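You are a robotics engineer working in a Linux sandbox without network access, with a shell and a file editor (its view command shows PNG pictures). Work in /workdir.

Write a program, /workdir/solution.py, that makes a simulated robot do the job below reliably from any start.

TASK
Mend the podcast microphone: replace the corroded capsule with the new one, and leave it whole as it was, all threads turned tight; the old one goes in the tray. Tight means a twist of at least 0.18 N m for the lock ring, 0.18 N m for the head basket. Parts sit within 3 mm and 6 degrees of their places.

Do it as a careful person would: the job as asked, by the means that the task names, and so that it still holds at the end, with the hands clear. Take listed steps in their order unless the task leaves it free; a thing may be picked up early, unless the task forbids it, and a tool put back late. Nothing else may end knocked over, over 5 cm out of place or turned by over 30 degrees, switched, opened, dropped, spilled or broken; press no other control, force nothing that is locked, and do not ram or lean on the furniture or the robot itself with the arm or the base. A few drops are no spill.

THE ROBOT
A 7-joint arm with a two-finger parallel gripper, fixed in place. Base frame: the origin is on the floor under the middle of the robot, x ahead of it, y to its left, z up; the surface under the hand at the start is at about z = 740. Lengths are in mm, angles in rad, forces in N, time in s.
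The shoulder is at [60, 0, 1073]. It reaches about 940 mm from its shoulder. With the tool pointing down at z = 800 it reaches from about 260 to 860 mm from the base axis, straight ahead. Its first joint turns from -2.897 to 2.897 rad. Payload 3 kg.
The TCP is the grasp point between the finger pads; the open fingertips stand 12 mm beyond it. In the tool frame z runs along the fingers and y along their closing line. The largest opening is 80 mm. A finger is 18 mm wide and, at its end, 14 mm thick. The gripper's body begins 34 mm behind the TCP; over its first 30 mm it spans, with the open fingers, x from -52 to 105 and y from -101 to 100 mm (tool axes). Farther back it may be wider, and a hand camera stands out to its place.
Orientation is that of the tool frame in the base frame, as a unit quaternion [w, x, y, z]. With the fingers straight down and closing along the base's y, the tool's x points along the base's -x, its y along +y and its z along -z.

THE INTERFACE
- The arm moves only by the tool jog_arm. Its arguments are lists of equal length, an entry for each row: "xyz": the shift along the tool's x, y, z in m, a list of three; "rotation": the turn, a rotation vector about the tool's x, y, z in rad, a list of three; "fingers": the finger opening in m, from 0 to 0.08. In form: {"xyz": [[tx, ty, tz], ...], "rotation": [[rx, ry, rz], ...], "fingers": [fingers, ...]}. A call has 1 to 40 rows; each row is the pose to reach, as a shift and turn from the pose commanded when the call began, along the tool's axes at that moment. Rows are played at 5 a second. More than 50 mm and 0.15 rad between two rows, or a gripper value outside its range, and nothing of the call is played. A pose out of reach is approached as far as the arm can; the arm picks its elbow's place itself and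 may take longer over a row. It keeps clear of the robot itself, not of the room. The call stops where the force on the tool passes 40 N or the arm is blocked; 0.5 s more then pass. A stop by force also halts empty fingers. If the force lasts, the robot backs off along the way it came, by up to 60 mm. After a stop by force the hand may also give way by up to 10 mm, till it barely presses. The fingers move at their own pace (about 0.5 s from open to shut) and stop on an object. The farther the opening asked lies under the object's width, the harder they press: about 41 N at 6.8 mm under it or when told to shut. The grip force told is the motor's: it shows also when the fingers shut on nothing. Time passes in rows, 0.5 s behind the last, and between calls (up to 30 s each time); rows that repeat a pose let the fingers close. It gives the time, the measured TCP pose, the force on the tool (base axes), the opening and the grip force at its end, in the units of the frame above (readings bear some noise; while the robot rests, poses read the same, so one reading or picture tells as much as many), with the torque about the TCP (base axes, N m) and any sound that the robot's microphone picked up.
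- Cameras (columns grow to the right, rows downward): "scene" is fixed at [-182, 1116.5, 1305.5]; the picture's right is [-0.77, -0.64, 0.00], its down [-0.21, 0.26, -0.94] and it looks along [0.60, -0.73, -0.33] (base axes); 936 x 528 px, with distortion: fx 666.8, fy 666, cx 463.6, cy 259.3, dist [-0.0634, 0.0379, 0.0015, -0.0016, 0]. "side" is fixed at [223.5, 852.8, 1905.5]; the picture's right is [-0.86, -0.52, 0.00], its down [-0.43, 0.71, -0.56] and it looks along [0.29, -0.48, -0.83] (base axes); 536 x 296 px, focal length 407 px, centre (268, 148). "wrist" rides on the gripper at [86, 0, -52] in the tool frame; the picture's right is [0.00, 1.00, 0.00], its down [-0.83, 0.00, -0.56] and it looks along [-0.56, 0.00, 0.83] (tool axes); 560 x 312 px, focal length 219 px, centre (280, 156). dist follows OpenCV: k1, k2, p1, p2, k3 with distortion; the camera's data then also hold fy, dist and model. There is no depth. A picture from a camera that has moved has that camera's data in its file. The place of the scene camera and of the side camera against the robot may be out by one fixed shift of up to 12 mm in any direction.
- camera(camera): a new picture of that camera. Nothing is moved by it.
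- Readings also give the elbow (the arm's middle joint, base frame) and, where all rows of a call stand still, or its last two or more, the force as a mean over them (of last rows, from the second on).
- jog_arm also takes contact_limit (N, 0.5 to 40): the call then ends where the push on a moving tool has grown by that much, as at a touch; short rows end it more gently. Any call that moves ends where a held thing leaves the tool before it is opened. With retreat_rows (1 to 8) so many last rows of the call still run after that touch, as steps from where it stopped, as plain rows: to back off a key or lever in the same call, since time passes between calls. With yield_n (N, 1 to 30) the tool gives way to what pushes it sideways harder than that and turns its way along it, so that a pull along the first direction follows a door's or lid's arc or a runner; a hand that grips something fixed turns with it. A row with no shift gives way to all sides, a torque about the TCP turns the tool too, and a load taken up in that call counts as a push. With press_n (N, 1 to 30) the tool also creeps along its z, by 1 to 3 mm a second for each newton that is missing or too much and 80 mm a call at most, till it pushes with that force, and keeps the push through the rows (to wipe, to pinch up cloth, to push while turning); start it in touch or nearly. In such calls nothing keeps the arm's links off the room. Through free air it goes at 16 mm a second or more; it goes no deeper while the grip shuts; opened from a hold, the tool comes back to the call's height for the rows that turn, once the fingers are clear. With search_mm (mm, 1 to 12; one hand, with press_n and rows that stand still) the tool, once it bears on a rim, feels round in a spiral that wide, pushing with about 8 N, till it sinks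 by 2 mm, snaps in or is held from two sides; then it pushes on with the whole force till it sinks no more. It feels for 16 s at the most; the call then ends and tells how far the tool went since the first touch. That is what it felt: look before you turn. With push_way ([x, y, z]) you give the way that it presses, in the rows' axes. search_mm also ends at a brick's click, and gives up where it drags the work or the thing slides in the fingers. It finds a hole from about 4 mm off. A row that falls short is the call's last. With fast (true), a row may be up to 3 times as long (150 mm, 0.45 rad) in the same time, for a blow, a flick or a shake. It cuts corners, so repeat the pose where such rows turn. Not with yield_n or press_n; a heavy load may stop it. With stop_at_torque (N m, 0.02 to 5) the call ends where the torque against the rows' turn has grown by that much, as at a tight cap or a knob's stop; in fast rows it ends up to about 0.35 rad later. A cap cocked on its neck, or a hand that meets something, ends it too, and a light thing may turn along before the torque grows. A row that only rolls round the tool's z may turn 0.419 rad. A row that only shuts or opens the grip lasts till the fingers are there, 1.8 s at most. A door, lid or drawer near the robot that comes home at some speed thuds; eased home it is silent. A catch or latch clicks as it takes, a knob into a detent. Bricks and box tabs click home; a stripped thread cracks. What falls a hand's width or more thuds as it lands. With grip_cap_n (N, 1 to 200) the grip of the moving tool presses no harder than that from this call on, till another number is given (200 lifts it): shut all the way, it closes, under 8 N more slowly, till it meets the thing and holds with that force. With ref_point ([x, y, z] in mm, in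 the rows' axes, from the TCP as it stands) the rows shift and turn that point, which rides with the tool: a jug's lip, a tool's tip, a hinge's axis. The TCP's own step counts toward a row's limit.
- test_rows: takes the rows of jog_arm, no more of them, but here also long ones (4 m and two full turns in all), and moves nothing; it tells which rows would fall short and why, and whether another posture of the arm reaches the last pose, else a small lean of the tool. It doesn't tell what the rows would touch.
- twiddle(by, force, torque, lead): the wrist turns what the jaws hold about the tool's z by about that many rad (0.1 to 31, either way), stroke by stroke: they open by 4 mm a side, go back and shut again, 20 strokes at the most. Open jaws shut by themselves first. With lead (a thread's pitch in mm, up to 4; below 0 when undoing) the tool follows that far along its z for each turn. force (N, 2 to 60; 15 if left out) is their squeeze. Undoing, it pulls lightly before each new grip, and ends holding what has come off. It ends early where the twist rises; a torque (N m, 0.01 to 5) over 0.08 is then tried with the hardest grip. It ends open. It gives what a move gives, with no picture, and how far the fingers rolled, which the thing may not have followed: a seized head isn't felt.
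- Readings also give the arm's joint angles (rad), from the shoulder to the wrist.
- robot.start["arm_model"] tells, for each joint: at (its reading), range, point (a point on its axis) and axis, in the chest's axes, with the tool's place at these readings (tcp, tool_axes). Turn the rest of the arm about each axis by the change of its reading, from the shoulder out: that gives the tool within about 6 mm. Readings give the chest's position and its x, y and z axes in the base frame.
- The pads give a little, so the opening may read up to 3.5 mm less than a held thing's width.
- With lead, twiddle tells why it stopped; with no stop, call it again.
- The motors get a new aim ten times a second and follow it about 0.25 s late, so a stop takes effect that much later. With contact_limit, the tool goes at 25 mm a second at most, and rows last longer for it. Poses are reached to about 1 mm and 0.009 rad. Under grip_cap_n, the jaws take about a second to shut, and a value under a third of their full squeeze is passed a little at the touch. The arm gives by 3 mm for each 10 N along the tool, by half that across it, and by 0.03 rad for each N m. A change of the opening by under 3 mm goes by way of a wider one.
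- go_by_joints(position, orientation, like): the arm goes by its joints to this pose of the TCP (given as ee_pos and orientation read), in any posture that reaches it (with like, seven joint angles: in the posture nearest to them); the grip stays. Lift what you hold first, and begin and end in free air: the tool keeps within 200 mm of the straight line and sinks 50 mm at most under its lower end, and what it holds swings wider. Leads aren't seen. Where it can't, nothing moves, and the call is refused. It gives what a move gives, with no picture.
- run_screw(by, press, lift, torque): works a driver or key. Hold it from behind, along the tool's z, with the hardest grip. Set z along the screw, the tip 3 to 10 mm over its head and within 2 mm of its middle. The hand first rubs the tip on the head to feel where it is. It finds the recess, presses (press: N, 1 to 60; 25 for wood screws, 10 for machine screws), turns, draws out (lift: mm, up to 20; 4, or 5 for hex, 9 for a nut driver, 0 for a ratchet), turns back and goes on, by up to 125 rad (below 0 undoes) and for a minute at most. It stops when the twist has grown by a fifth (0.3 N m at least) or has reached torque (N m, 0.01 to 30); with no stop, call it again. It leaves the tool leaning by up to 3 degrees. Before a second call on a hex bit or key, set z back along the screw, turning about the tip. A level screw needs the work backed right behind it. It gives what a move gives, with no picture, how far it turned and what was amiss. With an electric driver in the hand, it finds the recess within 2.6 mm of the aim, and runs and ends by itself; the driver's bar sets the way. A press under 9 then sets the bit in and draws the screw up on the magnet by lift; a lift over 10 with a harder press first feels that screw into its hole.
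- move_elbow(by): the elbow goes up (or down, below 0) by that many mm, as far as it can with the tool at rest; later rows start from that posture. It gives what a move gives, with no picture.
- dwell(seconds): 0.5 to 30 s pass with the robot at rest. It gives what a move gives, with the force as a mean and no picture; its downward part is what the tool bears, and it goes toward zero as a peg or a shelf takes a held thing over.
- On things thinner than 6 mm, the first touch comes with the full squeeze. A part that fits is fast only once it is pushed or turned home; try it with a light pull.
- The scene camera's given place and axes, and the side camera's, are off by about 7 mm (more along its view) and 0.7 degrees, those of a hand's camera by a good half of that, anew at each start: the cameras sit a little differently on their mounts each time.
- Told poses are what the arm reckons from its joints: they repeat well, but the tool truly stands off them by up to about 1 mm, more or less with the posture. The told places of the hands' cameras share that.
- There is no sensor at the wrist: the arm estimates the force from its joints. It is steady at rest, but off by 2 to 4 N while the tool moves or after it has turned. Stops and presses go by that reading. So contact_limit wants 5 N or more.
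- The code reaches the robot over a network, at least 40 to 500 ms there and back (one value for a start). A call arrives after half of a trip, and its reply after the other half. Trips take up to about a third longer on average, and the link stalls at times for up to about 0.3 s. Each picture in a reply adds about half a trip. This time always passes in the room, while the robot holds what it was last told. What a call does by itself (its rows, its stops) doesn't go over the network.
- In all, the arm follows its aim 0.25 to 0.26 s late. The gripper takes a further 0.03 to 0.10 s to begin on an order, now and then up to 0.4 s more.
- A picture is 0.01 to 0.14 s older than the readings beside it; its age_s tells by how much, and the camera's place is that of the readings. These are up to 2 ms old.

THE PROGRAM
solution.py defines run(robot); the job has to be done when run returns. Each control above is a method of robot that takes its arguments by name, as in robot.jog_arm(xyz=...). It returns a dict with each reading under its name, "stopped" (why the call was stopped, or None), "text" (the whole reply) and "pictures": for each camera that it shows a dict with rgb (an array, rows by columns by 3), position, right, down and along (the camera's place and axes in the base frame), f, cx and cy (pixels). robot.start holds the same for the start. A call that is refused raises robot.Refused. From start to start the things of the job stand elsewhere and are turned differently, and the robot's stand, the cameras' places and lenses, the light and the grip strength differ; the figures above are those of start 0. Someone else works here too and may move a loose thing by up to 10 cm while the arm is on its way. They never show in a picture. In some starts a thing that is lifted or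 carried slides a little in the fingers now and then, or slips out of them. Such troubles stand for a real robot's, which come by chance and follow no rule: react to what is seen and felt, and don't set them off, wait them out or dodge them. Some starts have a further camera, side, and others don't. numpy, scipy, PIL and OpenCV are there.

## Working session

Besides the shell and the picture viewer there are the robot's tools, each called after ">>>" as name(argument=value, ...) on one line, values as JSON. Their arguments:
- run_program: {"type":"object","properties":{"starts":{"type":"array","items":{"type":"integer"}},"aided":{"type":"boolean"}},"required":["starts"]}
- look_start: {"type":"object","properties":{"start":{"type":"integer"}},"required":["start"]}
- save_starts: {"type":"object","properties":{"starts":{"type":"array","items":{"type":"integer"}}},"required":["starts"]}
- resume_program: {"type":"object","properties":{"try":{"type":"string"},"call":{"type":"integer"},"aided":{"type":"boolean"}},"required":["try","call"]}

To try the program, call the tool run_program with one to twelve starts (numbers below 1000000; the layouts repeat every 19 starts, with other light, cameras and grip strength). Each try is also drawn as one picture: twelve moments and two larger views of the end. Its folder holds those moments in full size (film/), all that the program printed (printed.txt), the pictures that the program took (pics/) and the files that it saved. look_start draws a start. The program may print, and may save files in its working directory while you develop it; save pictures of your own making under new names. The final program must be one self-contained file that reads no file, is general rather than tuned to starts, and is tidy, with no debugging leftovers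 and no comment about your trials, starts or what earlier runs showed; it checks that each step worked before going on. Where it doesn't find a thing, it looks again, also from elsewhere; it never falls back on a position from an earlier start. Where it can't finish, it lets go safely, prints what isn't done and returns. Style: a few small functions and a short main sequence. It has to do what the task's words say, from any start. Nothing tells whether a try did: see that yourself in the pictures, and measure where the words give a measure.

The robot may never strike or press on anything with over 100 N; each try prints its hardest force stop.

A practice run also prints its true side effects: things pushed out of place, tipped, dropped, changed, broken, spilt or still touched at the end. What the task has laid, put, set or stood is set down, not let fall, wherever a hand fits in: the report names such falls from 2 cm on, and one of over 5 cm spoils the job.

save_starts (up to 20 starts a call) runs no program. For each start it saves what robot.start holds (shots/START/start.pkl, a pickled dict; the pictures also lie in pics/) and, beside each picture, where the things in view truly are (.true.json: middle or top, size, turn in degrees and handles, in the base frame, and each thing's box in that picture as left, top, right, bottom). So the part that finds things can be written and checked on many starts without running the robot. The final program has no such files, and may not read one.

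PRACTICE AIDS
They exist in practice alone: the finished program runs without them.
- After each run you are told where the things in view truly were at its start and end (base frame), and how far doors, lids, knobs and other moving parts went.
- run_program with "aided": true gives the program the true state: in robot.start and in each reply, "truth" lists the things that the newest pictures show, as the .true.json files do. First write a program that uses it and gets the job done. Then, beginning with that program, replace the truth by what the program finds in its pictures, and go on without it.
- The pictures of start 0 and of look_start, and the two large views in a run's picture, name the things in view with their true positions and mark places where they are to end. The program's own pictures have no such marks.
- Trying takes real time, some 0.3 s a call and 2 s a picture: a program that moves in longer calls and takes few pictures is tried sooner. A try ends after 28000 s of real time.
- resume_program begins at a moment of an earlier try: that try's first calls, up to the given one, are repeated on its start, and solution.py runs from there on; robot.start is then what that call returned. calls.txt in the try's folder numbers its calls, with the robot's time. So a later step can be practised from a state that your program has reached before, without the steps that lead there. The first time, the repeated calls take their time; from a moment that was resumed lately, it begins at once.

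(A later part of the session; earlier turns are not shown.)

```bash
cd /workdir; cat src/b_arm.py src/c_chart.py
```

```text
# ---------------------------------------------------------------- moving

Hand = namedtuple("Hand", "tcp yaw lean")
TABLE = 740.0
CAMERA, SIGHT = np.array([86.0, 0.0, -52.0]), np.array([-0.56, 0.0, 0.83])


class Setback(Exception):
    """Something didn't go as planned; the step may look again and retry."""


def heading(v):
    return np.arctan2(v[1], v[0])


def towards(angle):
    return np.array([np.cos(angle), np.sin(angle), 0.0])


def attitude(yaw, lean):
    """Tool axes: fingers down and the camera looking towards yaw; a positive lean raises the camera."""
    return Rotation.from_euler("ZY", [yaw, lean]).as_matrix() * [-1, 1, -1]


def raised(hand, by):
    return hand._replace(tcp=hand.tcp + by * UP)


def aimed(point, distance, yaw, lean=0.0):
    """The hand whose camera looks at point from that far."""
    return Hand(point - attitude(yaw, lean) @ (CAMERA + distance * SIGHT), yaw, lean)


class Arm:
    def __init__(self, robot):
        self.robot, self.state, self.opening = robot, robot.start, 80.0
        self.shoulder = np.add(robot.start["chest position"], robot.start["arm_model"]["point"][0])

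    @property
    def tcp(self):
        return np.array(self.state["ee_pos"], float)

    @property
    def axes(self):
        return Rotation.from_quat(np.roll(self.state["orientation"], -1)).as_matrix()

    @property
    def hand(self):
        axes = self.axes
        return Hand(self.tcp, heading(axes[:, 1]) - np.pi / 2, np.arctan2(axes[2, 0], -axes[2, 2]))

    def bearing(self, point):
        return heading(point - self.shoulder)

    def radius(self, points):
        return np.linalg.norm((points - self.shoulder)[..., :2], axis=-1)

    def around(self, bearing, radius, height, twist=0.0):
        """An upright hand at that bearing and radius from the shoulder."""
        return Hand(np.r_[self.shoulder[:2], height] + radius * towards(bearing), bearing + twist, 0.0)

    def twist(self, hand):
        """Yaw against the arm's bearing, counted within the range of the last joint."""
        return (hand.yaw - self.bearing(hand.tcp) + 2.35) % (2 * np.pi) - 2.35

    def reaches(self, hand):
        along = attitude(hand.yaw, hand.lean)[:, 2]
        flange = hand.tcp - 207 * along - self.shoulder
        wrist = np.hypot(flange @ along, np.linalg.norm(np.cross(flange, along)) - 88)
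        twist = self.twist(hand)
        return 240 < wrist < 712 and -1.8 < twist - min(hand.lean, 0) * np.sin(twist) < 3.4

    def strain(self, hand):
        """Leaning sideways comes easiest, and pointing outwards near the base hardest."""
        outwards = attitude(hand.yaw, hand.lean)[:, 2] @ towards(self.bearing(hand.tcp))
        return 0.3 * abs(outwards) + 4 * max(0, outwards - max(0, self.radius(hand.tcp) / 450 - 1))

    def jog(self, shifts, turns, **options):
        """Play rows; False if they were stopped."""
        self.state = self.robot.jog_arm(xyz=(shifts / 1000).tolist(), rotation=np.array(turns).tolist(),
                                        fingers=[self.opening / 1000] * len(shifts), **options)
        if "left the tool" in (self.state["stopped"] or ""):
            raise Setback("it slipped out of the fingers")
        return not self.state["stopped"]

    def move(self, goal, step=40.0, **options):
        """Go straight to goal by at most step a row; False if stopped on the way."""
        start = self.hand
        turn = self.bearing(goal.tcp) + self.twist(goal) - self.bearing(start.tcp) - self.twist(start)
        shift, tilt = goal.tcp - start.tcp, goal.lean - start.lean
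        count = int(max(np.linalg.norm(shift) / step, np.hypot(turn, tilt) / 0.13)) + 1
        shares = np.r_[np.arange(1, count + 1) / count, 1]
        for chunk in np.array_split(shares, max(count // 40, int(np.hypot(turn, tilt) / 2.8)) + 1):
            turns = [self.axes.T @ attitude(start.yaw + s * turn, start.lean + s * tilt) for s in chunk]
            shifts = (start.tcp + chunk[:, None] * shift - self.tcp) @ self.axes
            if not self.jog(shifts, Rotation.from_matrix(turns).as_rotvec(), **options):
                return False
        return True

    def go(self, goal, step=40.0, within=6.0, **options):
        """Move through free air, and correct till the hand is that near to goal."""
        for _ in range(3):
            self.move(goal, step, **options)
            miss = np.linalg.norm((self.tcp - goal.tcp) * [1, 1, 0.5])
            if miss < within:
                return
        if miss > 3:
            raise Setback("the hand couldn't get where it was sent")

    def roll(self, angle, advance=0.0, step=0.3, **options):
        """Turn about the tool's axis, clockwise seen from above; False if stopped."""
        shares = np.linspace(0, 1, int(abs(angle) / step) + 2)[1:, None]
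        return self.jog(shares * advance * UP, shares * angle * UP, **options)

    def fingers(self, opening, squeeze=200):
        self.opening = min(opening, 80.0)
        self.jog(np.zeros((3, 3)), np.zeros((3, 3)), grip_cap_n=squeeze)
        return self.state["gripper_width"]

    def rest(self):
        self.state = self.robot.dwell(seconds=1)


# ---------------------------------------------------------------- the bench from above

CELL = 2.5


def distance_to(mask):
    return CELL * cv2.distanceTransform(np.uint8(~mask), cv2.DIST_L2, 5)


def without_specks(mask, size):
    return cv2.morphologyEx(np.uint8(mask), cv2.MORPH_OPEN, np.ones((size, size)))


def largest_patch(mask):
    """The rectangle round the largest piece of a mask, as a mask."""
    contours = cv2.findContours(without_specks(mask, 3), cv2.RETR_EXTERNAL, cv2.CHAIN_APPROX_SIMPLE)[0]
    filled = np.zeros(mask.shape, np.uint8)
    if contours:
        corners = cv2.boxPoints(cv2.minAreaRect(max(contours, key=cv2.contourArea)))
        cv2.fillConvexPoly(filled, np.int32(np.round(corners)), 1)
    return filled > 0


class Chart:
    """Where the board and the tray lie, and where board and table are bare."""

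    def __init__(self, views, foot):
        steps = np.arange(-640, 640, CELL)
        self.points = foot + np.dstack(np.meshgrid(steps, steps, [0.0]))
        pixels = [np.float32(view.project(self.points)) for view in views]
        seen = np.array([v.shows(p) for v, p in zip(views, pixels)])
        tints = np.array([sample(v.tint, p) for v, p in zip(views, pixels)])
        smooth = seen & [sample(v.grain, p)[..., 2] < 0.5 for v, p in zip(views, pixels)]

        def like(region):
            usual = np.median(tints[smooth & region], axis=0)
            votes = smooth & (abs(tints - usual) < [0.1, 0.13, 0.9]).all(-1)
            return cv2.medianBlur(np.uint8(2 * votes.sum(0) > seen.sum(0)), 3) > 0, usual

        board, self.board_tint = like(abs(self.away(foot) - 85) < 10)
        self.beyond = distance_to(largest_patch(board))
        table, _ = like((self.beyond > 15) & (self.beyond < 60))
        self.bare = np.where(self.beyond > 0, without_specks(table, 13) > 0, board)
        self.floor = np.where(self.beyond > 10, TABLE, foot[2])
        self.tray = None
        for view in views:
            self.spot_tray(view)

    def away(self, point):
        return np.linalg.norm((self.points - point)[..., :2], axis=-1)

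    def cells(self, points):
        index = np.clip(np.round((points - self.points[0, 0]) / CELL).astype(int), 0, len(self.points) - 1)
        return index[..., 1], index[..., 0]

    def spot_tray(self, view):
        """Note where the red tray is, if the view shows all of it."""
        tint = sample(view.tint, view.project(self.points + 18 * UP)) - self.board_tint
        tray = largest_patch((tint[..., 0] > 0.45) & (tint[..., 1] < 0.15) & (self.beyond < 120))
        whole = 0.85 < tray.sum() * CELL ** 2 / TRAY_AREA < 1.3
        if whole:
            self.tray = tray
        return whole
TRAY_AREA = 110 * 90
```

```bash
cd /workdir; cat src/d_job.py
```

```text
# ---------------------------------------------------------------- finding things

LEAD = 1 / (2 * np.pi)                    # a thread's advance for each rad
THREAD = 3.0                              # its length
TIGHT = 0.4                               # N m: what is asked, and the torque reading's error on top
UNDO_FROM, DO_UP_FROM = -1.7, 3.3         # the ends of a stroke of the wrist
HOVER = 45.0
TWISTS = np.linspace(UNDO_FROM, DO_UP_FROM, 26)
HAND = np.array([(x, y, -34) for x in (-28, 0, 28) for y in range(-100, 101, 20)]
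                + [(x, y, z) for y in (-24, 0, 24) for x, z in
                   ((55, -45), (70, -42), (86, -40), (105, -58), (-52, -44), (-55, -100), (-60, -160), (-70, -220))])


class Part:
    """seat: height of its middle on the microphone; hold: how far above its middle it is gripped;
    tint: its log red/green and green/blue against the board's."""

    def __init__(self, name, profile, tint, seat, hold, squeeze, threaded=False):
        self.name, self.profile, self.tint = name, np.array(profile, float), tint
        self.seat, self.hold, self.squeeze, self.threaded = seat, hold, squeeze, threaded
        self.width = 2 * np.interp(hold, self.profile[:, 1], self.profile[:, 0])
        self.bulk = np.linalg.norm(self.profile, axis=1).max()
        self.lying = min(np.arange(1.4, 1.8, 0.01), key=lambda t: self.depth([np.sin(t), 0, np.cos(t)]))
        self.pose, self.tight = None, False

    def depth(self, axis):
        """How far it reaches below its middle."""
        return (self.profile @ [np.hypot(*axis[:2]), -axis[2]]).max()

    def resting_axes(self):
        return [UP, -UP] + [np.sin(self.lying) * towards(a) + np.cos(self.lying) * UP
                            for a in np.linspace(0, 2 * np.pi, 20, endpoint=False)]


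def slant(axis):
    """The lean of the hand that stands upright a part with this axis in the tool frame."""
    return np.arctan2(axis[0], -axis[2])


def grid(centre, across, along, span, step=1.5):
    a, b = np.mgrid[-span:span + step:step, -span:span + step:step].reshape(2, -1, 1)
    return centre + a * across + b * along


class Bench:
    """Keeps track of where everything is, and takes the hand about without touching it."""

    def __init__(self, robot, parts):
        self.robot, self.arm, self.parts = robot, Arm(robot), parts
        self.mount = np.zeros(6)
        self.foot = self.chart = None
        self.held = self.in_hand = None

    def look(self):
        return View(self.robot.camera(camera="wrist")["pictures"]["wrist"], self.mount)

    def gap(self, part):
        """How far a part is above its seat; infinite if it isn't on the microphone."""
        if part.pose is None or np.linalg.norm((part.pose.centre - self.foot)[:2]) > 8 or part.pose.axis[2] < 0.9:
            return np.inf
        return part.pose.centre[2] - self.foot[2] - part.seat

    def stack(self):
        """Profiles of the body and of all that is on it."""
        return [np.array(BODY, float)] + [p.profile + [0, p.seat + self.gap(p)]
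                                          for p in self.parts if self.gap(p) < np.inf]

    def top(self):
        return self.foot[2] + max(profile[-1, 1] for profile in self.stack())

    def move_microphone(self, foot):
        for part in self.parts:
            if self.gap(part) < np.inf:
                part.pose = Pose(part.pose.centre + foot - self.foot, part.pose.axis)
        self.foot = foot

    def heights(self, wanted):
        """How high things reach all over the chart, leaving out the part that is wanted."""
        chart = self.chart
        bare = chart.bare | (abs(chart.beyond - 9) < 8)
        if wanted:
            bare = bare | (chart.away(wanted.pose.centre) < wanted.bulk + 12)
        inside = np.maximum(distance_to(bare) - CELL, 0)
        heights = chart.floor + np.where(chart.beyond > 0, np.minimum(1.7 * inside, 260), np.minimum(4 * inside, 23))
        things = [(self.foot, 64, self.foot[2] + 18), (self.foot, 26, self.top())]
        things += [(p.pose.centre, p.bulk, p.pose.centre[2] + p.depth(-p.pose.axis))
                   for p in self.parts if p.pose and p is not wanted and self.gap(p) == np.inf]
        for centre, radius, top in things:
            heights = np.maximum(heights, top * (chart.away(centre) < radius + 10))
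        return heights

    def choose(self, options, wanted=None):
        """Of (cost, hand) pairs, the hand that the arm reaches best and that keeps clearest."""
        heights, points = self.heights(wanted), HAND
        if wanted and self.gap(wanted) == np.inf:
            tips = [(x, side * (wanted.width / 2 + y), 12) for x in (-9, 9) for y in (8, 22) for side in (-1, 1)]
            points = np.vstack([HAND, tips])

        def price(cost, hand):
            body = hand.tcp + points @ attitude(hand.yaw, hand.lean).T
            overlap = np.maximum(heights[self.chart.cells(body)] + 1.5 - body[:, 2], 0)
            return cost + self.arm.strain(hand) + 0.1 * overlap.sum()

        options = [option for option in options if self.arm.reaches(option[1])]
        if not options:
            raise Setback("it is out of the arm's reach")
        return min(options, key=lambda option: price(*option))[1]

    def travel(self, goal):
        """Go to goal over the top of everything. Long turns are made upright, in easy reach."""
        arm, start = self.arm, self.arm.hand
        step, overhang = (15, self.held.bulk + np.linalg.norm(self.in_hand.centre)) if self.held else (40, 20)
        level = self.top() + 18 + overhang
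        turn = abs(arm.twist(goal) - arm.twist(start))
        if np.linalg.norm((goal.tcp - start.tcp)[:2]) > 15 or max(turn, abs(goal.lean - start.lean)) > 0.2:
            if start.tcp[2] < level:
                arm.go(raised(start, level - start.tcp[2]), step)
            if turn > 1.8 and max(abs(start.lean), abs(goal.lean)) > 0.2:
                middle = (start.tcp + goal.tcp) / 2
                for end in start, goal:
                    arm.go(arm.around(arm.bearing(middle), min(arm.radius(middle), 720), level, arm.twist(end)), step)
            if goal.tcp[2] < level:
                arm.go(raised(goal, level - goal.tcp[2]), step)
        arm.go(goal, step)

    def look_from(self, hand):
        self.travel(hand)
        return self.look()

    def find_microphone(self, profiles):
        """Look round the table for the microphone, and return where its foot is."""
        for bearing in (0.5, 0.0, 1.0, -0.5, 1.5, -1.0):
            self.arm.go(raised(self.arm.hand, max(0, TABLE + 210 - self.arm.tcp[2])))
            self.arm.go(self.arm.around(bearing, 430, TABLE + 340))
            view = self.look()
            centres = grid(self.arm.around(bearing, 600, TABLE + 10).tcp, towards(0), towards(np.pi / 2), 350, 5)
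            for _, guess in matches([view], profiles, [(UP, centres[view.shows(view.project(centres))])])[:2]:
                pose, support = refine([view], profiles, guess, [10, 10, 10, 0, 0, 0])
                if support > 0.42:
                    return pose.centre
        raise Setback("the microphone is nowhere to be seen")

    def calibrate(self, fitted):
        """Circle the whole microphone to learn its exact place, and how the camera sits on the hand."""
        self.foot = self.find_microphone([np.array(BODY, float)] + [p.profile + [0, p.seat] for p in fitted])
        for part in fitted:
            part.pose = Pose(self.foot + part.seat * UP, UP)
        views = []
        for twist, lean in ((-1.5, 0), (-1.1, -0.6), (0, 0), (1.6, 0.5), (1.9, -0.6), (1.6, 0), (3.1, 0)):
            yaw = self.arm.bearing(self.foot) + twist
            self.arm.go(Hand(self.foot + 172 * UP + 120 * lean * towards(yaw), yaw, lean), within=1.5)
            views.append(self.look())
        pose, support = refine(views, self.stack(), Pose(self.foot, UP), [20] * 3 + [0] * 3 + [5] * 3 + [0.01] * 3,
                               reaches=(20, 16, 12, 8, 5, 3, 2, 2, 1.5))
        if support < 0.42:
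            self.mount *= 0
            raise Setback("the views of the microphone don't agree")
        self.move_microphone(pose.centre)
        return True

    def track_microphone(self, view):
        guesses = [(UP, grid(self.foot, towards(0), towards(np.pi / 2), 9))]
        for _, guess in matches([view], self.stack(), guesses):
            pose, support = refine([view], self.stack(), guess, [3, 3, 0, 0, 0, 0])
            if support > 0.27:
                return self.move_microphone(pose.centre)
        self.move_microphone(np.r_[self.find_microphone(self.stack())[:2], self.foot[2]])
        raise Setback("the microphone wasn't where it had been")

    def survey(self):
        """Chart the bench anew; returns the views."""
        self.arm.fingers(80)
        bearing = self.arm.bearing(self.foot)
        stands = [(turn, 400, 320) for turn in (-0.55, 0, 0.55)] + [(turn, 700, 290) for turn in (0.5, 0.2, -0.1, -0.45)]
        views = [self.look_from(self.arm.around(bearing + turn, radius, TABLE + height))
                 for turn, radius, height in stands]
        self.chart = Chart(views, self.foot)
        return views

    def recognise(self, part, views, guesses, slacks, least, axes=np.eye(3)):
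        """The pose that the part's outline and colour bear out, or None. Of the slacks,
        a later one counts only where it fits clearly better."""
        best = None
        for _, guess in matches(views, [part.profile], guesses)[:5]:
            for rank, slack in enumerate(slacks):
                pose, support = refine(views, [part.profile], guess, slack, axes)
                inner = 0.85 * views[0].contour([part.profile], pose)[0] + 0.15 * pose.centre
                tint = np.median(sample(views[0].tint, views[0].project(inner[None]))[0], axis=0)
                coloured = all(abs((tint - self.chart.board_tint)[:2] - part.tint) < [0.35, 0.6])
                if coloured and support - 0.06 * rank > least:
                    best, least = pose, support - 0.06 * rank
        return best

    def on_the_axis(self, part):
        return [(UP, self.foot + (part.seat + np.arange(0, 45.0))[:, None] * UP)]

    def at_rest(self, part, cells):
        """Guesses for all the ways in which a part may stand or lie in some cells of the chart."""
        chart = self.chart
        for other in self.parts:
            if other.pose and other is not part:
                cells = cells & (chart.away(other.pose.centre) > other.width / 2 + 6)
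        floor = chart.floor + np.interp(chart.away(self.foot), (20, 64, 65), (21, 11, 0))
        if chart.tray is not None:
            floor = floor + 4 * chart.tray
        spots = np.c_[chart.points[cells][:, :2], floor[cells]]
        return [(axis, spots + part.depth(axis) * UP) for axis in part.resting_axes() if len(spots)]

    def inspect(self, part, point):
        """Look for a part near a point, closely and from two sides."""
        views = [self.look_from(self.choose(
            (height / 200 - lean, aimed(point, height / np.cos(0.6 - lean), self.arm.bearing(point) + twist, lean))
            for lean in (0, -0.15, -0.3, -0.45) for height in (200, 250, 330))) for twist in (-0.8, 0.8)]
        guesses = self.at_rest(part, self.chart.away(point) < 30)
        if np.linalg.norm((point - self.foot)[:2]) < 30:
            guesses += self.on_the_axis(part)
        part.pose = self.recognise(part, views, guesses, ([3, 3, 0, 0, 0, 0.3], [3, 3, 5, 0.2, 0.2, 0.3]), 0.4)

    def search(self, part):
        """Look for a part all over the bench, then closely at the likeliest places."""
        views, visited = self.survey(), []
        chart = self.chart
        cells = (~chart.bare & ((chart.beyond == 0) | (distance_to(chart.bare) < 35))
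                 & (chart.beyond < 250) & (self.arm.radius(chart.points) < 930))
        cells[::2, ::2] = cells[1::2, 1::2] = False
        for _, guess in matches(views, [part.profile], self.at_rest(part, cells) + self.on_the_axis(part)):
            if len(visited) < 5 and all(np.linalg.norm(guess.centre - point) > 25 for point in visited):
                visited.append(guess.centre)
                self.inspect(part, guess.centre)
                if part.pose:
                    return True
        raise Setback(f"the {part.name} is nowhere to be seen")

    def confirm(self, part):
        """Measure a part from close above; False if it isn't there."""
        view = self.look()
        self.chart.spot_tray(view)
        if self.gap(part) < np.inf:
            self.track_microphone(view)
            guesses, slacks = self.on_the_axis(part), ([0.1, 0.1, 3, 0, 0, 0], [2, 2, 3, 0.1, 0.1, 0])
        else:
            guesses = [(part.pose.axis, grid(part.pose.centre, towards(0), towards(np.pi / 2), 18))]
            slacks = ([3, 3, 0, 0, 0, 0.2],)
        pose = self.recognise(part, [view], guesses, slacks, 0.33)
        part.pose = pose or part.pose
        return pose is not None

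    def check_hold(self, view):
        """Measure how the held part sits between the pads, since it may slide there."""
        tcp, axes = self.arm.tcp, self.arm.axes
        centres = grid(tcp + axes @ self.in_hand.centre, axes[:, 0], axes[:, 2], 15)
        guesses = [(axes @ self.in_hand.axis, centres)]
        pose = self.recognise(self.held, [view], guesses, ([3, 0.5, 3, 0, 0, 0], [3, 0.5, 3, 0, 0.4, 0]), 0.27, axes)
        if pose:
            self.in_hand = Pose((pose.centre - tcp) @ axes, pose.axis @ axes)


# ---------------------------------------------------------------- handling things

class Fitter(Bench):
    def grip_for(self, part, yaw, lean):
        """The hand with its pads on the part and its fingertips just off the ground."""
        centre, axis = part.pose
        tcp = centre + axis * part.hold * np.sign(axis[2] + 0.5) - 3 * attitude(yaw, lean)[:, 2]
        tcp[2] = max(tcp[2], centre[2] - part.depth(axis) + 1.5 + 12 * np.cos(lean) + 9 * abs(np.sin(lean)))
        return Hand(tcp, yaw, lean)

    def grips(self, part, twist):
        """Ways to grip a part, with costs. Those from which it can't be fitted serve to lay it better."""
        centre, axis = part.pose
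        for yaw, lean in product(self.arm.bearing(centre) + TWISTS, np.arange(-12, 21) * 0.05):
            in_hand = axis @ attitude(yaw, lean)
            if abs(in_hand[1]) < 0.35:
                hand, needed = self.grip_for(part, yaw, lean), slant(in_hand)
                laid = needed - np.sign(needed) * part.lying
                cost = abs(needed) if -0.5 < needed < 1.25 else 3 + max(abs(lean - 0.17), abs(laid - 0.17))
                yield 2 * cost + 3 * abs(in_hand[1]) + 0.03 * abs(self.arm.twist(hand) - twist), hand

    def approach(self, part, twist=0.0):
        """Hover over a part, finding it again if it has moved; returns the hand that would grip it."""
        for _ in range(3):
            if not part.pose:
                self.search(part)
            hand = self.choose(self.grips(part, twist if self.gap(part) < np.inf else 0), part)
            self.travel(raised(hand, HOVER))
            self.arm.fingers(80)
            if self.confirm(part):
                return self.grip_for(part, hand.yaw, hand.lean)
            self.inspect(part, part.pose.centre)
        raise Setback(f"the {part.name} can't be made out")

    def close_on(self, part):
        if not -5 < self.arm.fingers(0, part.squeeze) - part.width < 4:
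            self.let_go(part)
            raise Setback(f"the fingers missed the {part.name}")

    def take_hold(self, part, hand):
        self.arm.fingers(part.width + 16)
        self.arm.go(raised(hand, HOVER - 8), within=2)
        self.arm.go(hand, 5, within=0.4, contact_limit=10)
        self.close_on(part)

    def let_go(self, part):
        self.held = None
        self.arm.fingers(part.width + 14, part.squeeze)
        self.arm.go(raised(self.arm.hand, HOVER), 10)

    def grip_anew(self, part, twist):
        """Let go of a part on its thread, swing the wrist back and grip again."""
        arm, height = self.arm, self.arm.tcp[2]
        arm.fingers(part.width + 14, part.squeeze)
        arm.roll(arm.twist(arm.hand) - twist, step=0.4)
        arm.go(Hand(np.r_[self.foot[:2], height], arm.bearing(self.foot) + twist, 0), within=0.4)
        self.close_on(part)

    def unscrew(self, part):
        """Turn stroke by stroke till a light pull lifts the part off."""
        stroke = DO_UP_FROM - UNDO_FROM
        for _ in range(7):
            if self.arm.twist(self.arm.hand) > UNDO_FROM + 0.1:
                self.grip_anew(part, UNDO_FROM)
            self.arm.roll(-stroke, -stroke * LEAD - 0.7, stop_at_torque=0.8)
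            if self.arm.move(raised(self.arm.hand, 7), 0.6, contact_limit=7):
                return
        self.let_go(part)
        raise Setback(f"the {part.name} doesn't come off")

    def screw_down(self, part):
        """Turn, slowly towards the thread's end, till the part resists twice running."""
        arm, free = self.arm, (min(self.gap(part), THREAD) - 0.5) / LEAD
        for _ in range(12):
            if arm.twist(arm.hand) < UNDO_FROM + 0.5:
                self.grip_anew(part, DO_UP_FROM)
            room = arm.twist(arm.hand) - UNDO_FROM
            angle, step = (min(room, free), 0.3) if free > 1 else (min(room, 2.3), 0.06)
            if free > 1:
                arm.move(raised(arm.hand, -4), 0.6, contact_limit=5)
            free -= angle
            if not (arm.roll(angle, angle * LEAD, step, stop_at_torque=TIGHT)
                    or arm.roll(0.2, 0, 0.02, stop_at_torque=TIGHT)):
                return True
        return False

    def pick(self, part, hand):
        self.take_hold(part, hand)
        tcp, axes = self.arm.tcp, self.arm.axes
        self.in_hand = Pose((part.pose.centre - tcp) @ axes * [1, 0, 1], unit(part.pose.axis @ axes * [1, 0, 1]))
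        if part.threaded and self.gap(part) < THREAD + 2:
            self.unscrew(part)
        self.held, part.pose = part, None
        self.arm.go(raised(self.arm.hand, 30), 5, contact_limit=12)

    def holding_at(self, centre, yaw, tilt):
        """The hand that has the held part's middle at centre, tilted by that much."""
        lean = slant(self.in_hand.axis) - tilt
        return Hand(centre - attitude(yaw, lean) @ self.in_hand.centre, yaw, lean)

    def offer(self, centre, above, tilt=0.0, twist=0.0):
        """Carry the held part to above a place, and take a look there."""
        bearing = self.arm.bearing(centre)
        hand = self.choose((0.03 * abs(t - twist), self.holding_at(centre, bearing + t, tilt)) for t in TWISTS)
        view = self.look_from(raised(hand, above))
        self.check_hold(view)
        return view

    def lower(self, centre, above, tilt=0.0):
        """Ease the held part down till it bears; returns how far above centre that is."""
        hand = self.holding_at(centre, self.arm.hand.yaw, tilt)
        self.arm.go(raised(hand, above), 5, within=0.3, contact_limit=8)
        self.arm.move(raised(hand, -5), 1.2, contact_limit=5)
        return self.arm.tcp[2] - hand.tcp[2]

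    def set_down(self, in_tray=False):
        """Stand the held part in the tray or on a free spot; lay it if the grip doesn't allow that."""
        part, chart = self.held, self.chart
        needed = slant(self.in_hand.axis)
        tilt = 0 if -0.5 < needed < 0.95 else np.sign(needed) * part.lying
        depth = part.depth([np.sin(tilt), 0, np.cos(tilt)]) * UP
        if in_tray:
            for above in (230, 60, 25):
                if not chart.spot_tray(self.offer(self.tray_floor() + depth, above, tilt)):
                    raise Setback("the tray isn't where it had been")
            spot = self.tray_floor()
        else:
            spot = self.free_spot(part)
            self.offer(spot + depth, 25, tilt)
        if self.lower(spot + depth, 6, tilt) > 4 and self.lower(spot + depth, 5, tilt) > 10:
            raise Setback(f"something is in the way of the {part.name}")
        part.pose = Pose(spot + depth, self.arm.axes @ self.in_hand.axis if tilt else UP)
        self.let_go(part)

    def tray_floor(self):
        return self.chart.points[self.chart.tray].mean(0) + 4 * UP

    def free_spot(self, part):
        """A bare place on the board in easy reach, near the microphone but with room for the hand."""
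        chart = self.chart
        room = np.minimum(distance_to(~chart.bare | (chart.beyond > 0)), chart.away(self.foot) - 90)
        for other in self.parts:
            if other.pose:
                room = np.minimum(room, chart.away(other.pose.centre) - other.bulk - 10)
        merit = (np.minimum(room, 55) - 0.05 * chart.away(self.foot)
                 - np.maximum(self.arm.radius(chart.points) - 750, 0))
        return chart.points.reshape(-1, 3)[merit.argmax()]

    def insert(self):
        """Put the held part on the microphone, trying a little to the side where it catches."""
        part = self.held
        above = self.top() - self.foot[2] - part.seat + part.depth(UP) + 2
        for attempt in range(7):
            self.track_microphone(self.offer(self.foot + part.seat * UP, above + 12))
            aside = 0.6 * np.sqrt(attempt) * towards(2.4 * attempt)
            gap = self.lower(self.foot + part.seat * UP + aside, above)
            if gap < 2 + THREAD * part.threaded:
                break
        part.pose = Pose(self.foot + (part.seat + gap) * UP, UP)
        self.let_go(part)


# ---------------------------------------------------------------- the job
# Each step looks at how things stand. It returns True if its goal is met, and else does what comes next.

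def take_off(fitter, part):
    hand = fitter.approach(part, UNDO_FROM * part.threaded)
    if fitter.gap(part) == np.inf:
        return True
    fitter.pick(part, hand)
    fitter.set_down()


def scrap(fitter, part):
    hand = fitter.approach(part)
    if distance_to(~fitter.chart.tray)[fitter.chart.cells(part.pose.centre)] > 12:
        return True
    fitter.pick(part, hand)
    fitter.set_down(in_tray=True)


def fit(fitter, part):
    hand = fitter.approach(part, DO_UP_FROM * part.threaded)
    gap = fitter.gap(part)
    if gap < 1.8 and part.tight == part.threaded:
        return True
    if part.threaded and gap < THREAD + 5:
        fitter.take_hold(part, hand)
        part.tight = fitter.screw_down(part)
        part.pose = Pose(fitter.foot + part.seat * UP, UP)
        fitter.let_go(part)
        return
    fitter.pick(part, hand)
    if -0.5 < slant(fitter.in_hand.axis) < 1.3:
        fitter.insert()
    else:
        fitter.set_down()


def carry_out(fitter, step, subject):
    for _ in range(10):
        try:
            if fitter.held and fitter.arm.state["gripper_width"] > fitter.held.width - 8:
                fitter.set_down()
            fitter.held = None
            if step(fitter, subject):
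                return True
        except (Setback, fitter.robot.Refused) as trouble:
            print("setback:", trouble)
            fitter.arm.rest()
    return False


def run(robot):
    old = Part("corroded capsule", CAPSULE, (0.7, 0.4), seat=87, hold=7, squeeze=30)
    new = Part("new capsule", CAPSULE, (0.0, 0.05), seat=87, hold=7, squeeze=30)
    ring = Part("lock ring", RING, (0.2, 0.9), seat=79, hold=4.5, squeeze=200, threaded=True)
    foam = Part("foam insert", FOAM, (0.15, 1.25), seat=99, hold=11, squeeze=12)
    basket = Part("head basket", BASKET, (-0.05, -0.15), seat=92, hold=11, squeeze=32, threaded=True)
    fitter = Fitter(robot, [old, new, ring, foam, basket])
    steps = [("find the microphone", Bench.calibrate, [old, ring, foam, basket]),
             ("find the new capsule", Bench.search, new),
             *((f"take off the {part.name}", take_off, part) for part in (basket, foam, ring)),
             ("put the corroded capsule in the tray", scrap, old),
             *((f"fit the {part.name}", fit, part) for part in (new, ring, foam, basket))]
    while steps and carry_out(fitter, *steps[0][1:]):
        steps.pop(0)
    fitter.arm.move(raised(fitter.arm.hand, 80))
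    print("not done: " + ", ".join(name for name, _, _ in steps) if steps else "the microphone is mended")
```

```bash
cd /workdir; cat dev/hooks.py dev/u.py
```

```text
# ======== development hooks ========
import sys, pickle, time, traceback
np.set_printoptions(suppress=True, precision=2, linewidth=200)
_T={}; _n=[0]; _F=[None]
def _note(r):
    t=r.get('truth',[])
    if isinstance(t,dict): t=t.get('things',t)
    for x in t:
        k=x['name']; o=_T.get(k)
        if o and 'centre' in x and k in ('podcast microphone','red scrap tray','yellow t-shirt','microphone leaflet') and (np.abs(np.subtract(x['centre'],o['centre'])).max()>1.5 or abs(x.get('yaw',0)-o.get('yaw',0))>2): print('   !!MOVED',k,o['centre'],x['centre'],o.get('yaw'),x.get('yaw'))
        _T[k]=x
def _tr(n):
    t=_T.get(n); return (t['centre'],t.get('tilt')) if t else None
def _fmt(a):
    if isinstance(a,Part): return a.name
    if isinstance(a,Hand): return 'H(%s tw%.2f l%.2f)'%(a.tcp.round(1),_F[0].arm.twist(a),a.lean)
    if isinstance(a,Pose): return 'P(%s %s)'%(a.centre.round(1),a.axis)
    if isinstance(a,(float,np.floating)): return '%.2f'%a
    if isinstance(a,np.ndarray): return str(a.round(1))
    if isinstance(a,(int,bool,np.bool_,str,type(None))): return str(a)
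    return '.'
def _wrap(cls,name):
    f=getattr(cls,name)
    def g(s,*a,**k):
        print('%6.1f %s'%(s.arm.state['time_s'],name),*map(_fmt,a)); r=f(s,*a,**k)
        if name in('lower','screw_down','choose'): print('       ->',_fmt(r),_tr(s.held.name) if s.held and name=='lower' else '')
        if name in('calibrate','track_microphone'): print('       mic',s.foot,'%.2f'%_sup[-1][1],_tr('podcast microphone'),s.mount*[1,1,1,57,57,57] if name=='calibrate' else '')
        if name in('check_hold','pick'): print('       in hand',_fmt(s.in_hand))
        return r
    setattr(cls,name,g)
for n in 'calibrate find_microphone track_microphone survey inspect search confirm check_hold choose'.split(): _wrap(Bench,n)
for n in 'approach take_hold let_go unscrew screw_down pick offer lower set_down insert'.split(): _wrap(Fitter,n)
_sup=[]; _refine=refine
def refine(*a,**k):
    r=_refine(*a,**k); _sup.append(r); return r
_rec=Bench.recognise
def _recognise(s,part,*a,**k):
    del _sup[:]; r=_rec(s,part,*a,**k)
    print('       REC',sys._getframe(1).f_code.co_name,'p%d'%_n[0],part.name,_fmt(r),'sup',_fmt(next((x[1] for x in _sup if x[0] is r),None)),np.array([x[1] for x in _sup]),'true',_tr(part.name)); return r
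Bench.recognise=_recognise
def _look(s):
    r=s.robot.camera(camera='wrist'); _note(r); _n[0]+=1
    r.update(T=dict(_T),last={k:v for k,v in s.arm.state.items() if k not in('pictures','truth','text')},mount=s.mount.copy(),foot=s.foot,held=s.held and s.held.name,in_hand=s.in_hand and tuple(s.in_hand),poses={p.name:p.pose and tuple(p.pose) for p in s.parts})
    f=sys._getframe(1)
    while f.f_code.co_name in('look_from','<listcomp>','g'): f=f.f_back
    pickle.dump(r,open('p%03d_%s.pkl'%(_n[0],f.f_code.co_name),'wb'))
    return View(r['pictures']['wrist'],s.mount)
Bench.look=_look
_init=Bench.__init__
def _i(s,*a): _init(s,*a); _F[0]=s
Bench.__init__=_i
_jog=Arm.jog
def _j(s,sh,tu,**k):
    try: return _jog(s,sh,tu,**k)
    finally:
        l=s.state; _note(l); who=sys._getframe(1).f_code.co_name
        odd=[x[:90] for x in l['text'].split('\n') if x.startswith(('sound','out of'))]
        if l['stopped'] or odd or who=='roll' or (who=='fingers' and s.opening==0) or l['elbow'][2]<1000:
            print('%6.1f    %s'%(l['time_s'],who),len(sh),_fmt(s.hand),'F',l['contact_force'],'Tz',l['ft_torque'][2],'w',l['gripper_width'],l['finger_force'],(l['stopped'] or '')[11:50],odd or '','ELBOW %s %s'%(l['elbow'],l['joint angles']) if l['elbow'][2]<1000 or odd else '')
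Arm.jog=_j
_run=run
def run(robot):
    out=sys.stdout; sys.stdout=open('log.txt','w',buffering=1); _note(robot.start)
    try: _run(robot)
    except Exception: traceback.print_exc(file=sys.stdout)
    sys.stdout=out
    L=open('log.txt').read().split('\n')
    print('; '.join([x[:70] for x in L if x.startswith('setback')][:6]+[L[-2][:150]]))
import sys,pickle,glob,time; sys.path.insert(0,'/workdir/src')
import numpy as np, cv2
np.set_printoptions(suppress=True,precision=2,linewidth=200)
def load(f): return pickle.load(open(f,'rb'))
def draw(v,shapes,sc=3,crop=None,gam=.7,text=''):
    im=(255*np.clip(v.picture['rgb']/max(60,np.percentile(v.picture['rgb'],98)),0,1)**gam).astype('uint8')[...,::-1]
    im=cv2.resize(im,None,fx=sc,fy=sc,interpolation=cv2.INTER_CUBIC)
    for (prof,pose),col in zip(shapes,[(0,0,255),(0,255,0),(255,0,0)]*5):
        for p in v.contour(prof,pose)[1]: cv2.circle(im,tuple(np.clip(np.round((p+.5)*sc-.5),-9999,9999).astype(int).tolist()),1 if sc>2 else 0,col,-1)
    if crop is not None:
        c,h=crop; im=cv2.getRectSubPix(im,(2*h*sc,2*h*sc),tuple((np.clip(v.project(c),0,[559,311])*sc).tolist()))
    cv2.putText(im,text,(2,12),0,.42,(255,255,0),1)
    return im
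def sheet(ims,cols,name='m'):
    ims=list(ims)
    while len(ims)%cols: ims.append(ims[0]*0)
    cv2.imwrite(f'/workdir/pics/{name}.png',np.vstack([np.hstack(ims[i:i+cols]) for i in range(0,len(ims),cols)]))
```

```bash
cd /workdir; cat > dev/lg.sh <<'E'
grep -v -E "choose|track_mic|check_hold|-> H| confirm [a-z]+ [a-z]+$" /workdir/runs/$1/log.txt | sed -E 's/\[[0-9. ]+\] true/true/; s/  +/ /g' | cut -c1-${2:-170}
E
sh dev/lg.sh 016_start3 | grep -n -E "setback|approach" | head -40; sh dev/lg.sh 016_start3 200| awk '/approach corroded/{f=1} f' | head -60
```

```text
8: 75.0 approach head basket -1.70
36: 166.1 approach head basket -1.70
38: 169.0 approach foam insert -0.00
52: 201.7 approach foam insert -0.00
54: 204.5 approach lock ring -1.70
82: 289.0 approach lock ring -1.70
84: 291.9 approach corroded capsule
94:setback: it slipped out of the fingers
95: 312.2 approach corroded capsule
106:setback: the hand couldn't get where it was sent
107: 363.3 approach corroded capsule
114:setback: the hand couldn't get where it was sent
115: 374.2 approach corroded capsule
122:setback: the hand couldn't get where it was sent
123: 385.1 approach corroded capsule
130:setback: the hand couldn't get where it was sent
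131: 396.2 approach corroded capsule
138:setback: the hand couldn't get where it was sent
139: 407.3 approach corroded capsule
146:setback: the hand couldn't get where it was sent
147: 418.5 approach corroded capsule
154:setback: the hand couldn't get where it was sent
155: 429.5 approach corroded capsule
162:setback: the hand couldn't get where it was sent
163: 440.5 approach corroded capsule
170:setback: the hand couldn't get where it was sent
 291.9 approach corroded capsule
 mic [629.54 361.95 754.7 ] 0.62 ([630.0, 360.0, 793.0], 0) 
 REC confirm p27 corroded capsule P([629.5 361.9 842.3] [0. 0. 1.]) sup 0.59 true ([630.0, 360.0, 841.0], 0)
 298.3 pick corroded capsule H([629.5 361.9 852.3] tw-0.10 l0.00)
 298.3 take_hold corroded capsule H([629.5 361.9 852.3] tw-0.10 l0.00)
 305.3 fingers 3 H([629.4 362.1 852.6] tw-0.10 l-0.00) F [-1.2, 0.0, 2.5] Tz 0.02 w 21.1 28.1 
 in hand P([-0. -0. 10.3] [-0. 0. -1.])
 307.5 set_down
 307.5 offer [631.6 76.5 776.7] 230 0
 310.5 move 23 H([629.8 237.5 941.2] tw-0.12 l-0.01) F [0.6, -0.9, -0.5] Tz 0.0 w 0.0 21.8 row 11: the held thing left the tool; t 
setback: it slipped out of the fingers
 312.2 approach corroded capsule
 312.2 search corroded capsule
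 312.2 survey
 331.4 inspect corroded capsule [664.5 269.5 767.8]
 REC inspect p36 corroded capsule P([664.1 269.3 767.8] [ 0.9 0.42 -0.13]) sup 0.63 true ([665.0, 267.0, 767.0], 97)
 REC confirm p37 corroded capsule P([664.8 269.4 767.8] [ 0.9 0.42 -0.13]) sup 0.68 true ([665.0, 267.0, 767.0], 97)
 354.8 pick corroded capsule H([672. 273.1 770.7] tw0.30 l0.40)
 354.8 take_hold corroded capsule H([672. 273.1 770.7] tw0.30 l0.40)
 359.0 move 9 H([672.7 272.7 806.4] tw0.29 l0.39) F [0.8, -4.8, 8.7] Tz 0.34 w 37.8 0.0 row 3: the force on the tool changed by 
 360.2 move 9 H([671.9 274.2 806.6] tw0.30 l0.40) F [-1.1, 0.0, 1.5] Tz -0.01 w 37.8 0.0 row 3: the force on the tool changed by 
 361.6 move 9 H([672.1 274.4 807.3] tw0.30 l0.40) F [1.2, 0.0, 2.4] Tz 0.1 w 37.8 0.2 row 3: the force on the tool changed by 
setback: the hand couldn't get where it was sent
 363.3 approach corroded capsule
 REC confirm p38 corroded capsule P([664.9 269.3 767.8] [ 0.9 0.42 -0.13]) sup 0.67 true ([665.0, 267.0, 767.0], 97)
 366.1 pick corroded capsule H([672. 272.9 770.5] tw0.30 l0.35)
 366.1 take_hold corroded capsule H([672. 272.9 770.5] tw0.30 l0.35)
 370.2 move 9 H([672. 273.8 805.1] tw0.30 l0.35) F [0.1, -0.6, 1.4] Tz 0.18 w 37.8 0.1 row 3: the force on the tool changed by 
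 371.4 move 8 H([671.6 273.4 805.4] tw0.30 l0.34) F [0.3, -1.6, 1.3] Tz -0.11 w 37.8 0.0 row 2: the force on the tool changed by 
 372.5 move 8 H([671.8 273.6 806.1] tw0.30 l0.35) F [-1.1, -1.3, 1.0] Tz 0.07 w 37.8 0.2 row 2: the force on the tool changed by 
setback: the hand couldn't get where it was sent
 374.2 approach corroded capsule
 REC confirm p39 corroded capsule P([664.6 269.7 767.8] [ 0.9 0.42 -0.13]) sup 0.66 true ([665.0, 267.0, 767.0], 97)
 376.9 pick corroded capsule H([671.6 273.3 770.5] tw0.30 l0.35)
 376.9 take_hold corroded capsule H([671.6 273.3 770.5] tw0.30 l0.35)
 381.1 move 9 H([671.7 273.9 805.6] tw0.30 l0.35) F [-1.0, -0.3, 0.8] Tz 0.19 w 37.8 0.0 row 3: the force on the tool changed by 
 382.4 move 9 H([672. 273.8 805.9] tw0.30 l0.34) F [-0.5, -0.4, 0.6] Tz -0.02 w 37.8 0.0 row 3: the force on the tool changed by 
 383.4 move 9 H([671.9 273.6 806.1] tw0.30 l0.35) F [-0.1, -0.9, 0.6] Tz -0.02 w 37.8 0.0 row 2: the force on the tool changed by 
setback: the hand couldn't get where it was sent
 385.1 approach corroded capsule
 REC confirm p40 corroded capsule P([664.6 269.3 767.8] [ 0.9 0.42 -0.13]) sup 0.66 true ([665.0, 267.0, 767.0], 97)
 387.9 pick corroded capsule H([671.5 272.8 770. ] tw0.30 l0.25)
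 387.9 take_hold corroded capsule H([671.5 272.8 770. ] tw0.30 l0.25)
 392.2 move 9 H([672.6 273.6 803.1] tw0.30 l0.25) F [-0.7, 1.0, 0.6] Tz -0.01 w 37.8 0.0 row 4: the force on the tool changed by 
 393.4 move 8 H([672.3 273.2 803.2] tw0.30 l0.24) F [0.6, -0.6, 2.1] Tz 0.05 w 37.8 0.1 row 3: the force on the tool changed by 
 394.5 move 8 H([672.3 272.9 803.5] tw0.31 l0.24) F [-0.5, 1.1, -0.3] Tz -0.04 w 37.8 0.0 row 3: the force on the tool changed by 
setback: the hand couldn't get where it was sent
 396.2 approach corroded capsule
 REC confirm p41 corroded capsule P([664.7 269.6 767.8] [ 0.9 0.42 -0.13]) sup 0.66 true ([665.0, 267.0, 767.0], 97)
 399.0 pick corroded capsule H([671.8 273.2 770.5] tw0.30 l0.35)
 399.0 take_hold corroded capsule H([671.8 273.2 770.5] tw0.30 l0.35)
 403.3 move 9 H([673.1 273. 804.7] tw0.30 l0.35) F [-1.9, -1.2, 1.3] Tz 0.06 w 37.8 0.0 row 3: the force on the tool changed by 
 404.4 move 8 H([672.7 273. 805.3] tw0.30 l0.34) F [-0.9, -0.9, 0.0] Tz -0.01 w 37.8 0.1 row 2: the force on the tool changed by 
 405.6 move 8 H([672.5 274.1 805.2] tw0.30 l0.35) F [2.4, -0.2, 2.3] Tz -0.16 w 37.8 0.1 row 3: the force on the tool changed by 
setback: the hand couldn't get where it was sent
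 407.3 approach corroded capsule
 REC confirm p42 corroded capsule P([664.8 269.4 767.8] [ 0.9 0.42 -0.13]) sup 0.67 true ([665.0, 267.0, 767.0], 97)
 410.1 pick corroded capsule H([671.9 273.1 770.7] tw0.30 l0.40)
 410.1 take_hold corroded capsule H([671.9 273.1 770.7] tw0.30 l0.40)
 414.4 move 9 H([672.2 273.2 806.9] tw0.31 l0.40) F [0.9, -0.8, 1.9] Tz -0.03 w 38.1 0.0 row 3: the force on the tool changed by 
```

```bash
cd /workdir; sh dev/lg.sh 016_start8 200| awk '/approach new/{f=1} f' | head -75
```

```text
 340.4 approach new capsule 0.00
 REC confirm p32 new capsule P([506.6 718.3 753.1] [-0.02 0.99 -0.13]) sup 0.44 true ([507.0, 718.0, 753.0], 97)
 348.8 pick new capsule H([506.2 724.1 756.1] tw0.30 l-0.40)
 348.8 take_hold new capsule H([506.2 724.1 756.1] tw0.30 l-0.40)
 355.8 fingers 3 H([506.1 724.3 755.9] tw0.29 l-0.40) F [-0.9, 3.0, 2.3] Tz -0.12 w 21.0 30.0 
 in hand P([ 6.3 -0. 0.4] [-0.86 0. 0.51])
 358.2 set_down
 358.2 offer [652.1 387.8 767.7] 25 -1.70
 in hand P([ 8.9 -0. -1.1] [-0.86 -0. 0.51])
 368.6 lower [652.1 387.8 767.7] 6 -1.70
 374.6 move 10 H([647.9 394.8 770.6] tw1.49 l-0.40) F [-1.8, 0.6, 0.3] Tz -0.11 w 21.0 30.1 row 6: the force on the tool changed by 
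 -> 0.48 ([652.0, 388.0, 767.0], 95)
 374.6 let_go new capsule
 377.8 approach new capsule 0.00
 REC confirm p34 new capsule P([651.1 389.6 767.7] [-0.51 0.85 -0.13]) sup 0.43 true ([652.0, 389.0, 767.0], 97)
 383.9 pick new capsule H([647.3 395.9 769.7] tw1.49 l0.15)
 383.9 take_hold new capsule H([647.3 395.9 769.7] tw1.49 l0.15)
 391.7 fingers 3 H([647.1 395.9 769.9] tw1.49 l0.15) F [-0.1, 1.9, 0.8] Tz 0.12 w 20.6 29.8 
 in hand P([ 7. -0. 3.3] [-1. 0. -0.02])
 393.9 set_down
 393.9 offer [652.1 387.8 767.7] 25 -1.70
 in hand P([7.6 0. 3.1] [-1. -0. -0.02])
 401.8 lower [652.1 387.8 767.7] 6 -1.70
 405.8 move 11 H([658.9 391.1 769.7] tw-0.10 l0.15) F [-0.4, -0.4, 1.4] Tz 0.31 w 20.6 29.8 row 7: the force on the tool changed by 
 -> 0.13 ([652.0, 387.0, 767.0], 97)
 405.8 let_go new capsule
 409.1 approach new capsule 0.00
 REC confirm p36 new capsule P([651.7 387.6 767.7] [ 0.88 0.46 -0.13]) sup 0.51 true ([652.0, 387.0, 767.0], 97)
 412.1 pick new capsule H([658.2 391.1 769.7] tw-0.10 l0.15)
 412.1 take_hold new capsule H([658.2 391.1 769.7] tw-0.10 l0.15)
 420.9 fingers 3 H([658.2 391.6 770. ] tw-0.10 l0.15) F [-1.0, -1.3, -1.3] Tz 0.08 w 20.6 30.4 
 in hand P([ 7.2 -0. 3.5] [-1. 0. -0.02])
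 423.2 set_down
 423.2 offer [652.1 387.8 767.7] 25 -1.70
 in hand P([7.4 0.1 3. ] [-1. 0. -0.02])
 424.4 lower [652.1 387.8 767.7] 6 -1.70
 429.5 move 11 H([659.3 390.9 769.9] tw-0.10 l0.15) F [0.6, -0.7, 1.1] Tz 0.0 w 20.6 29.9 row 7: the force on the tool changed by 
 -> 0.39 ([653.0, 387.0, 767.0], 97)
 429.5 let_go new capsule
 432.8 approach new capsule 0.00
 REC confirm p38 new capsule P([652.2 387.7 767.7] [ 0.88 0.46 -0.13]) sup 0.56 true ([652.0, 387.0, 767.0], 97)
 435.7 pick new capsule H([658.7 391.1 769.7] tw-0.10 l0.15)
 435.7 take_hold new capsule H([658.7 391.1 769.7] tw-0.10 l0.15)
 442.4 fingers 3 H([658.6 390.9 770. ] tw-0.11 l0.14) F [-0.2, 0.0, 0.8] Tz 0.03 w 20.6 30.3 
 in hand P([6.8 0. 3.3] [-1. 0. -0.01])
 444.7 set_down
 444.7 offer [652.1 387.8 767.7] 25 -1.70
 in hand P([ 7.2 -0. 3. ] [-1. 0. -0.01])
 445.9 lower [652.1 387.8 767.7] 6 -1.70
 452.6 move 11 H([658.3 391.3 770. ] tw-0.10 l0.14) F [-0.5, 0.1, -1.6] Tz -0.08 w 20.6 29.8 row 9: the force on the tool changed by 
 -> 0.41 ([652.0, 388.0, 767.0], 97)
 452.6 let_go new capsule
 455.9 approach new capsule 0.00
 REC confirm p40 new capsule P([652.2 388. 767.7] [ 0.88 0.45 -0.13]) sup 0.56 true ([652.0, 388.0, 767.0], 97)
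 458.7 pick new capsule H([658.8 391.3 769.7] tw-0.10 l0.15)
 458.7 take_hold new capsule H([658.8 391.3 769.7] tw-0.10 l0.15)
 466.9 fingers 3 H([659. 391.1 769.6] tw-0.10 l0.15) F [1.5, 0.0, 1.0] Tz 0.03 w 20.6 29.8 
 in hand P([7.1 0. 3. ] [-1. -0. -0.02])
 469.2 set_down
 469.2 offer [652.1 387.8 767.7] 25 -1.70
 in hand P([ 7.4 -0.1 2.6] [-1. -0. -0.02])
 470.4 lower [652.1 387.8 767.7] 6 -1.70
 474.8 move 11 H([658.9 390.9 769.6] tw-0.10 l0.15) F [-0.7, -1.2, -0.2] Tz -0.03 w 20.6 30.1 row 9: the force on the tool changed by 
 -> 0.48 ([652.0, 387.0, 767.0], 97)
 474.8 let_go new capsule
 478.1 approach new capsule 0.00
 REC confirm p42 new capsule P([652. 387.4 767.7] [ 0.87 0.47 -0.13]) sup 0.53 true ([652.0, 387.0, 767.0], 97)
 480.8 pick new capsule H([658.5 390.9 769.7] tw-0.10 l0.15)
 480.8 take_hold new capsule H([658.5 390.9 769.7] tw-0.10 l0.15)
 489.6 fingers 3 H([657.9 391.2 768.9] tw-0.10 l0.15) F [-0.9, -1.7, 1.5] Tz -0.14 w 20.6 29.7 
 in hand P([ 6.7 -0. 2.2] [-1. 0. -0.02])
 491.8 set_down
 491.8 offer [652.1 387.8 767.7] 25 -1.70
 in hand P([6.4 0.2 1.7] [-1. 0. -0.02])
 493.1 lower [652.1 387.8 767.7] 6 -1.70
```

```bash
cd /workdir; sh dev/lg.sh 016_start16 200| awk '/approach new/{f=1} f' | head -50
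```

```text
 331.6 approach new capsule 0.00
 REC confirm p32 new capsule P([340.3 726.9 753.1] [-0.71 0.69 -0.13]) sup 0.61 true ([340.0, 727.0, 753.0], 97)
 339.8 pick new capsule H([336. 731.3 755.6] tw-1.71 l0.30)
 339.8 take_hold new capsule H([336. 731.3 755.6] tw-1.71 l0.30)
 347.1 fingers 3 H([336.1 731.4 756.2] tw-1.71 l0.30) F [-0.1, -1.5, -0.1] Tz -0.03 w 21.1 25.7 
 in hand P([-6.5 -0. 1.3] [0.91 0. 0.42])
 349.3 set_down
 349.3 offer [494.6 464.7 767.7] 25 1.70
 in hand P([-7.7 -0.3 -0.2] [0.91 0. 0.42])
 368.2 lower [494.6 464.7 767.7] 6 1.70
 374.0 move 11 H([501.2 468.9 770.2] tw2.90 l0.30) F [-0.5, 0.1, 0.5] Tz 0.13 w 21.1 24.9 row 7: the force on the tool changed by 
 -> 0.37 ([495.0, 465.0, 767.0], 97)
 374.0 let_go new capsule
 377.1 approach new capsule 0.00
 REC confirm p34 new capsule P([494.8 465.1 767.7] [ 0.84 0.53 -0.13]) sup 0.65 true ([496.0, 465.0, 767.0], 97)
 379.9 pick new capsule H([500.2 468.6 769.8] tw2.90 l0.15)
 379.9 take_hold new capsule H([500.2 468.6 769.8] tw2.90 l0.15)
 386.7 fingers 3 H([500.2 468.8 769.1] tw2.90 l0.15) F [-0.4, -1.0, 2.1] Tz 0.08 w 20.7 26.0 
 in hand P([-6.7 0. 0.4] [0.96 0. 0.28])
 388.9 set_down
 388.9 offer [494.6 464.7 767.7] 25 1.70
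 in hand P([-6. -0.2 -0.5] [ 0.96 -0. 0.28])
 390.1 lower [494.6 464.7 767.7] 6 1.70
 395.7 move 11 H([500. 467.7 769.2] tw2.91 l0.14) F [0.3, -0.3, -0.6] Tz 0.1 w 20.7 26.2 row 6: the force on the tool changed by 
 -> 1.01 ([495.0, 464.0, 767.0], 98)
 395.7 let_go new capsule
 398.9 approach new capsule 0.00
 REC confirm p36 new capsule P([494. 464.4 767.7] [ 0.83 0.54 -0.14]) sup 0.64 true ([495.0, 465.0, 767.0], 97)
 401.5 pick new capsule H([499.4 468. 769.7] tw2.90 l0.15)
 401.5 take_hold new capsule H([499.4 468. 769.7] tw2.90 l0.15)
 409.3 fingers 3 H([499.3 468.1 769.7] tw2.90 l0.15) F [0.1, -0.2, -1.3] Tz -0.18 w 20.7 26.3 
 in hand P([-6.7 0. 1. ] [ 0.96 -0. 0.28])
 411.4 set_down
 411.4 offer [494.6 464.7 767.7] 25 1.70
 in hand P([-6.5 -0.1 0.9] [0.96 0. 0.28])
 412.6 lower [494.6 464.7 767.7] 6 1.70
 418.4 move 10 H([499.5 468. 770. ] tw2.91 l0.15) F [0.3, -1.5, 1.3] Tz 0.09 w 20.7 26.6 row 7: the force on the tool changed by 
 -> 0.39 ([495.0, 465.0, 767.0], 97)
 418.4 let_go new capsule
 421.4 approach new capsule 0.00
 REC confirm p38 new capsule P([494. 465. 767.7] [ 0.82 0.55 -0.13]) sup 0.64 true ([495.0, 465.0, 767.0], 97)
 424.1 pick new capsule H([499.4 468.6 769.8] tw2.90 l0.15)
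 424.1 take_hold new capsule H([499.4 468.6 769.8] tw2.90 l0.15)
 432.2 fingers 3 H([499.4 468.3 769.8] tw2.90 l0.15) F [0.5, 0.6, -0.4] Tz -0.07 w 20.7 26.5 
 in hand P([-6.5 -0. 1.1] [ 0.96 -0. 0.28])
 434.4 set_down
 434.4 offer [494.6 464.7 767.7] 25 1.70
 in hand P([-6.2 -0.2 0.8] [ 0.96 -0. 0.28])
 435.5 lower [494.6 464.7 767.7] 6 1.70
 441.3 move 10 H([499.3 467.5 769.7] tw2.90 l0.15) F [-0.6, -0.3, 1.2] Tz 0.07 w 20.7 26.6 row 7: the force on the tool changed by 
```

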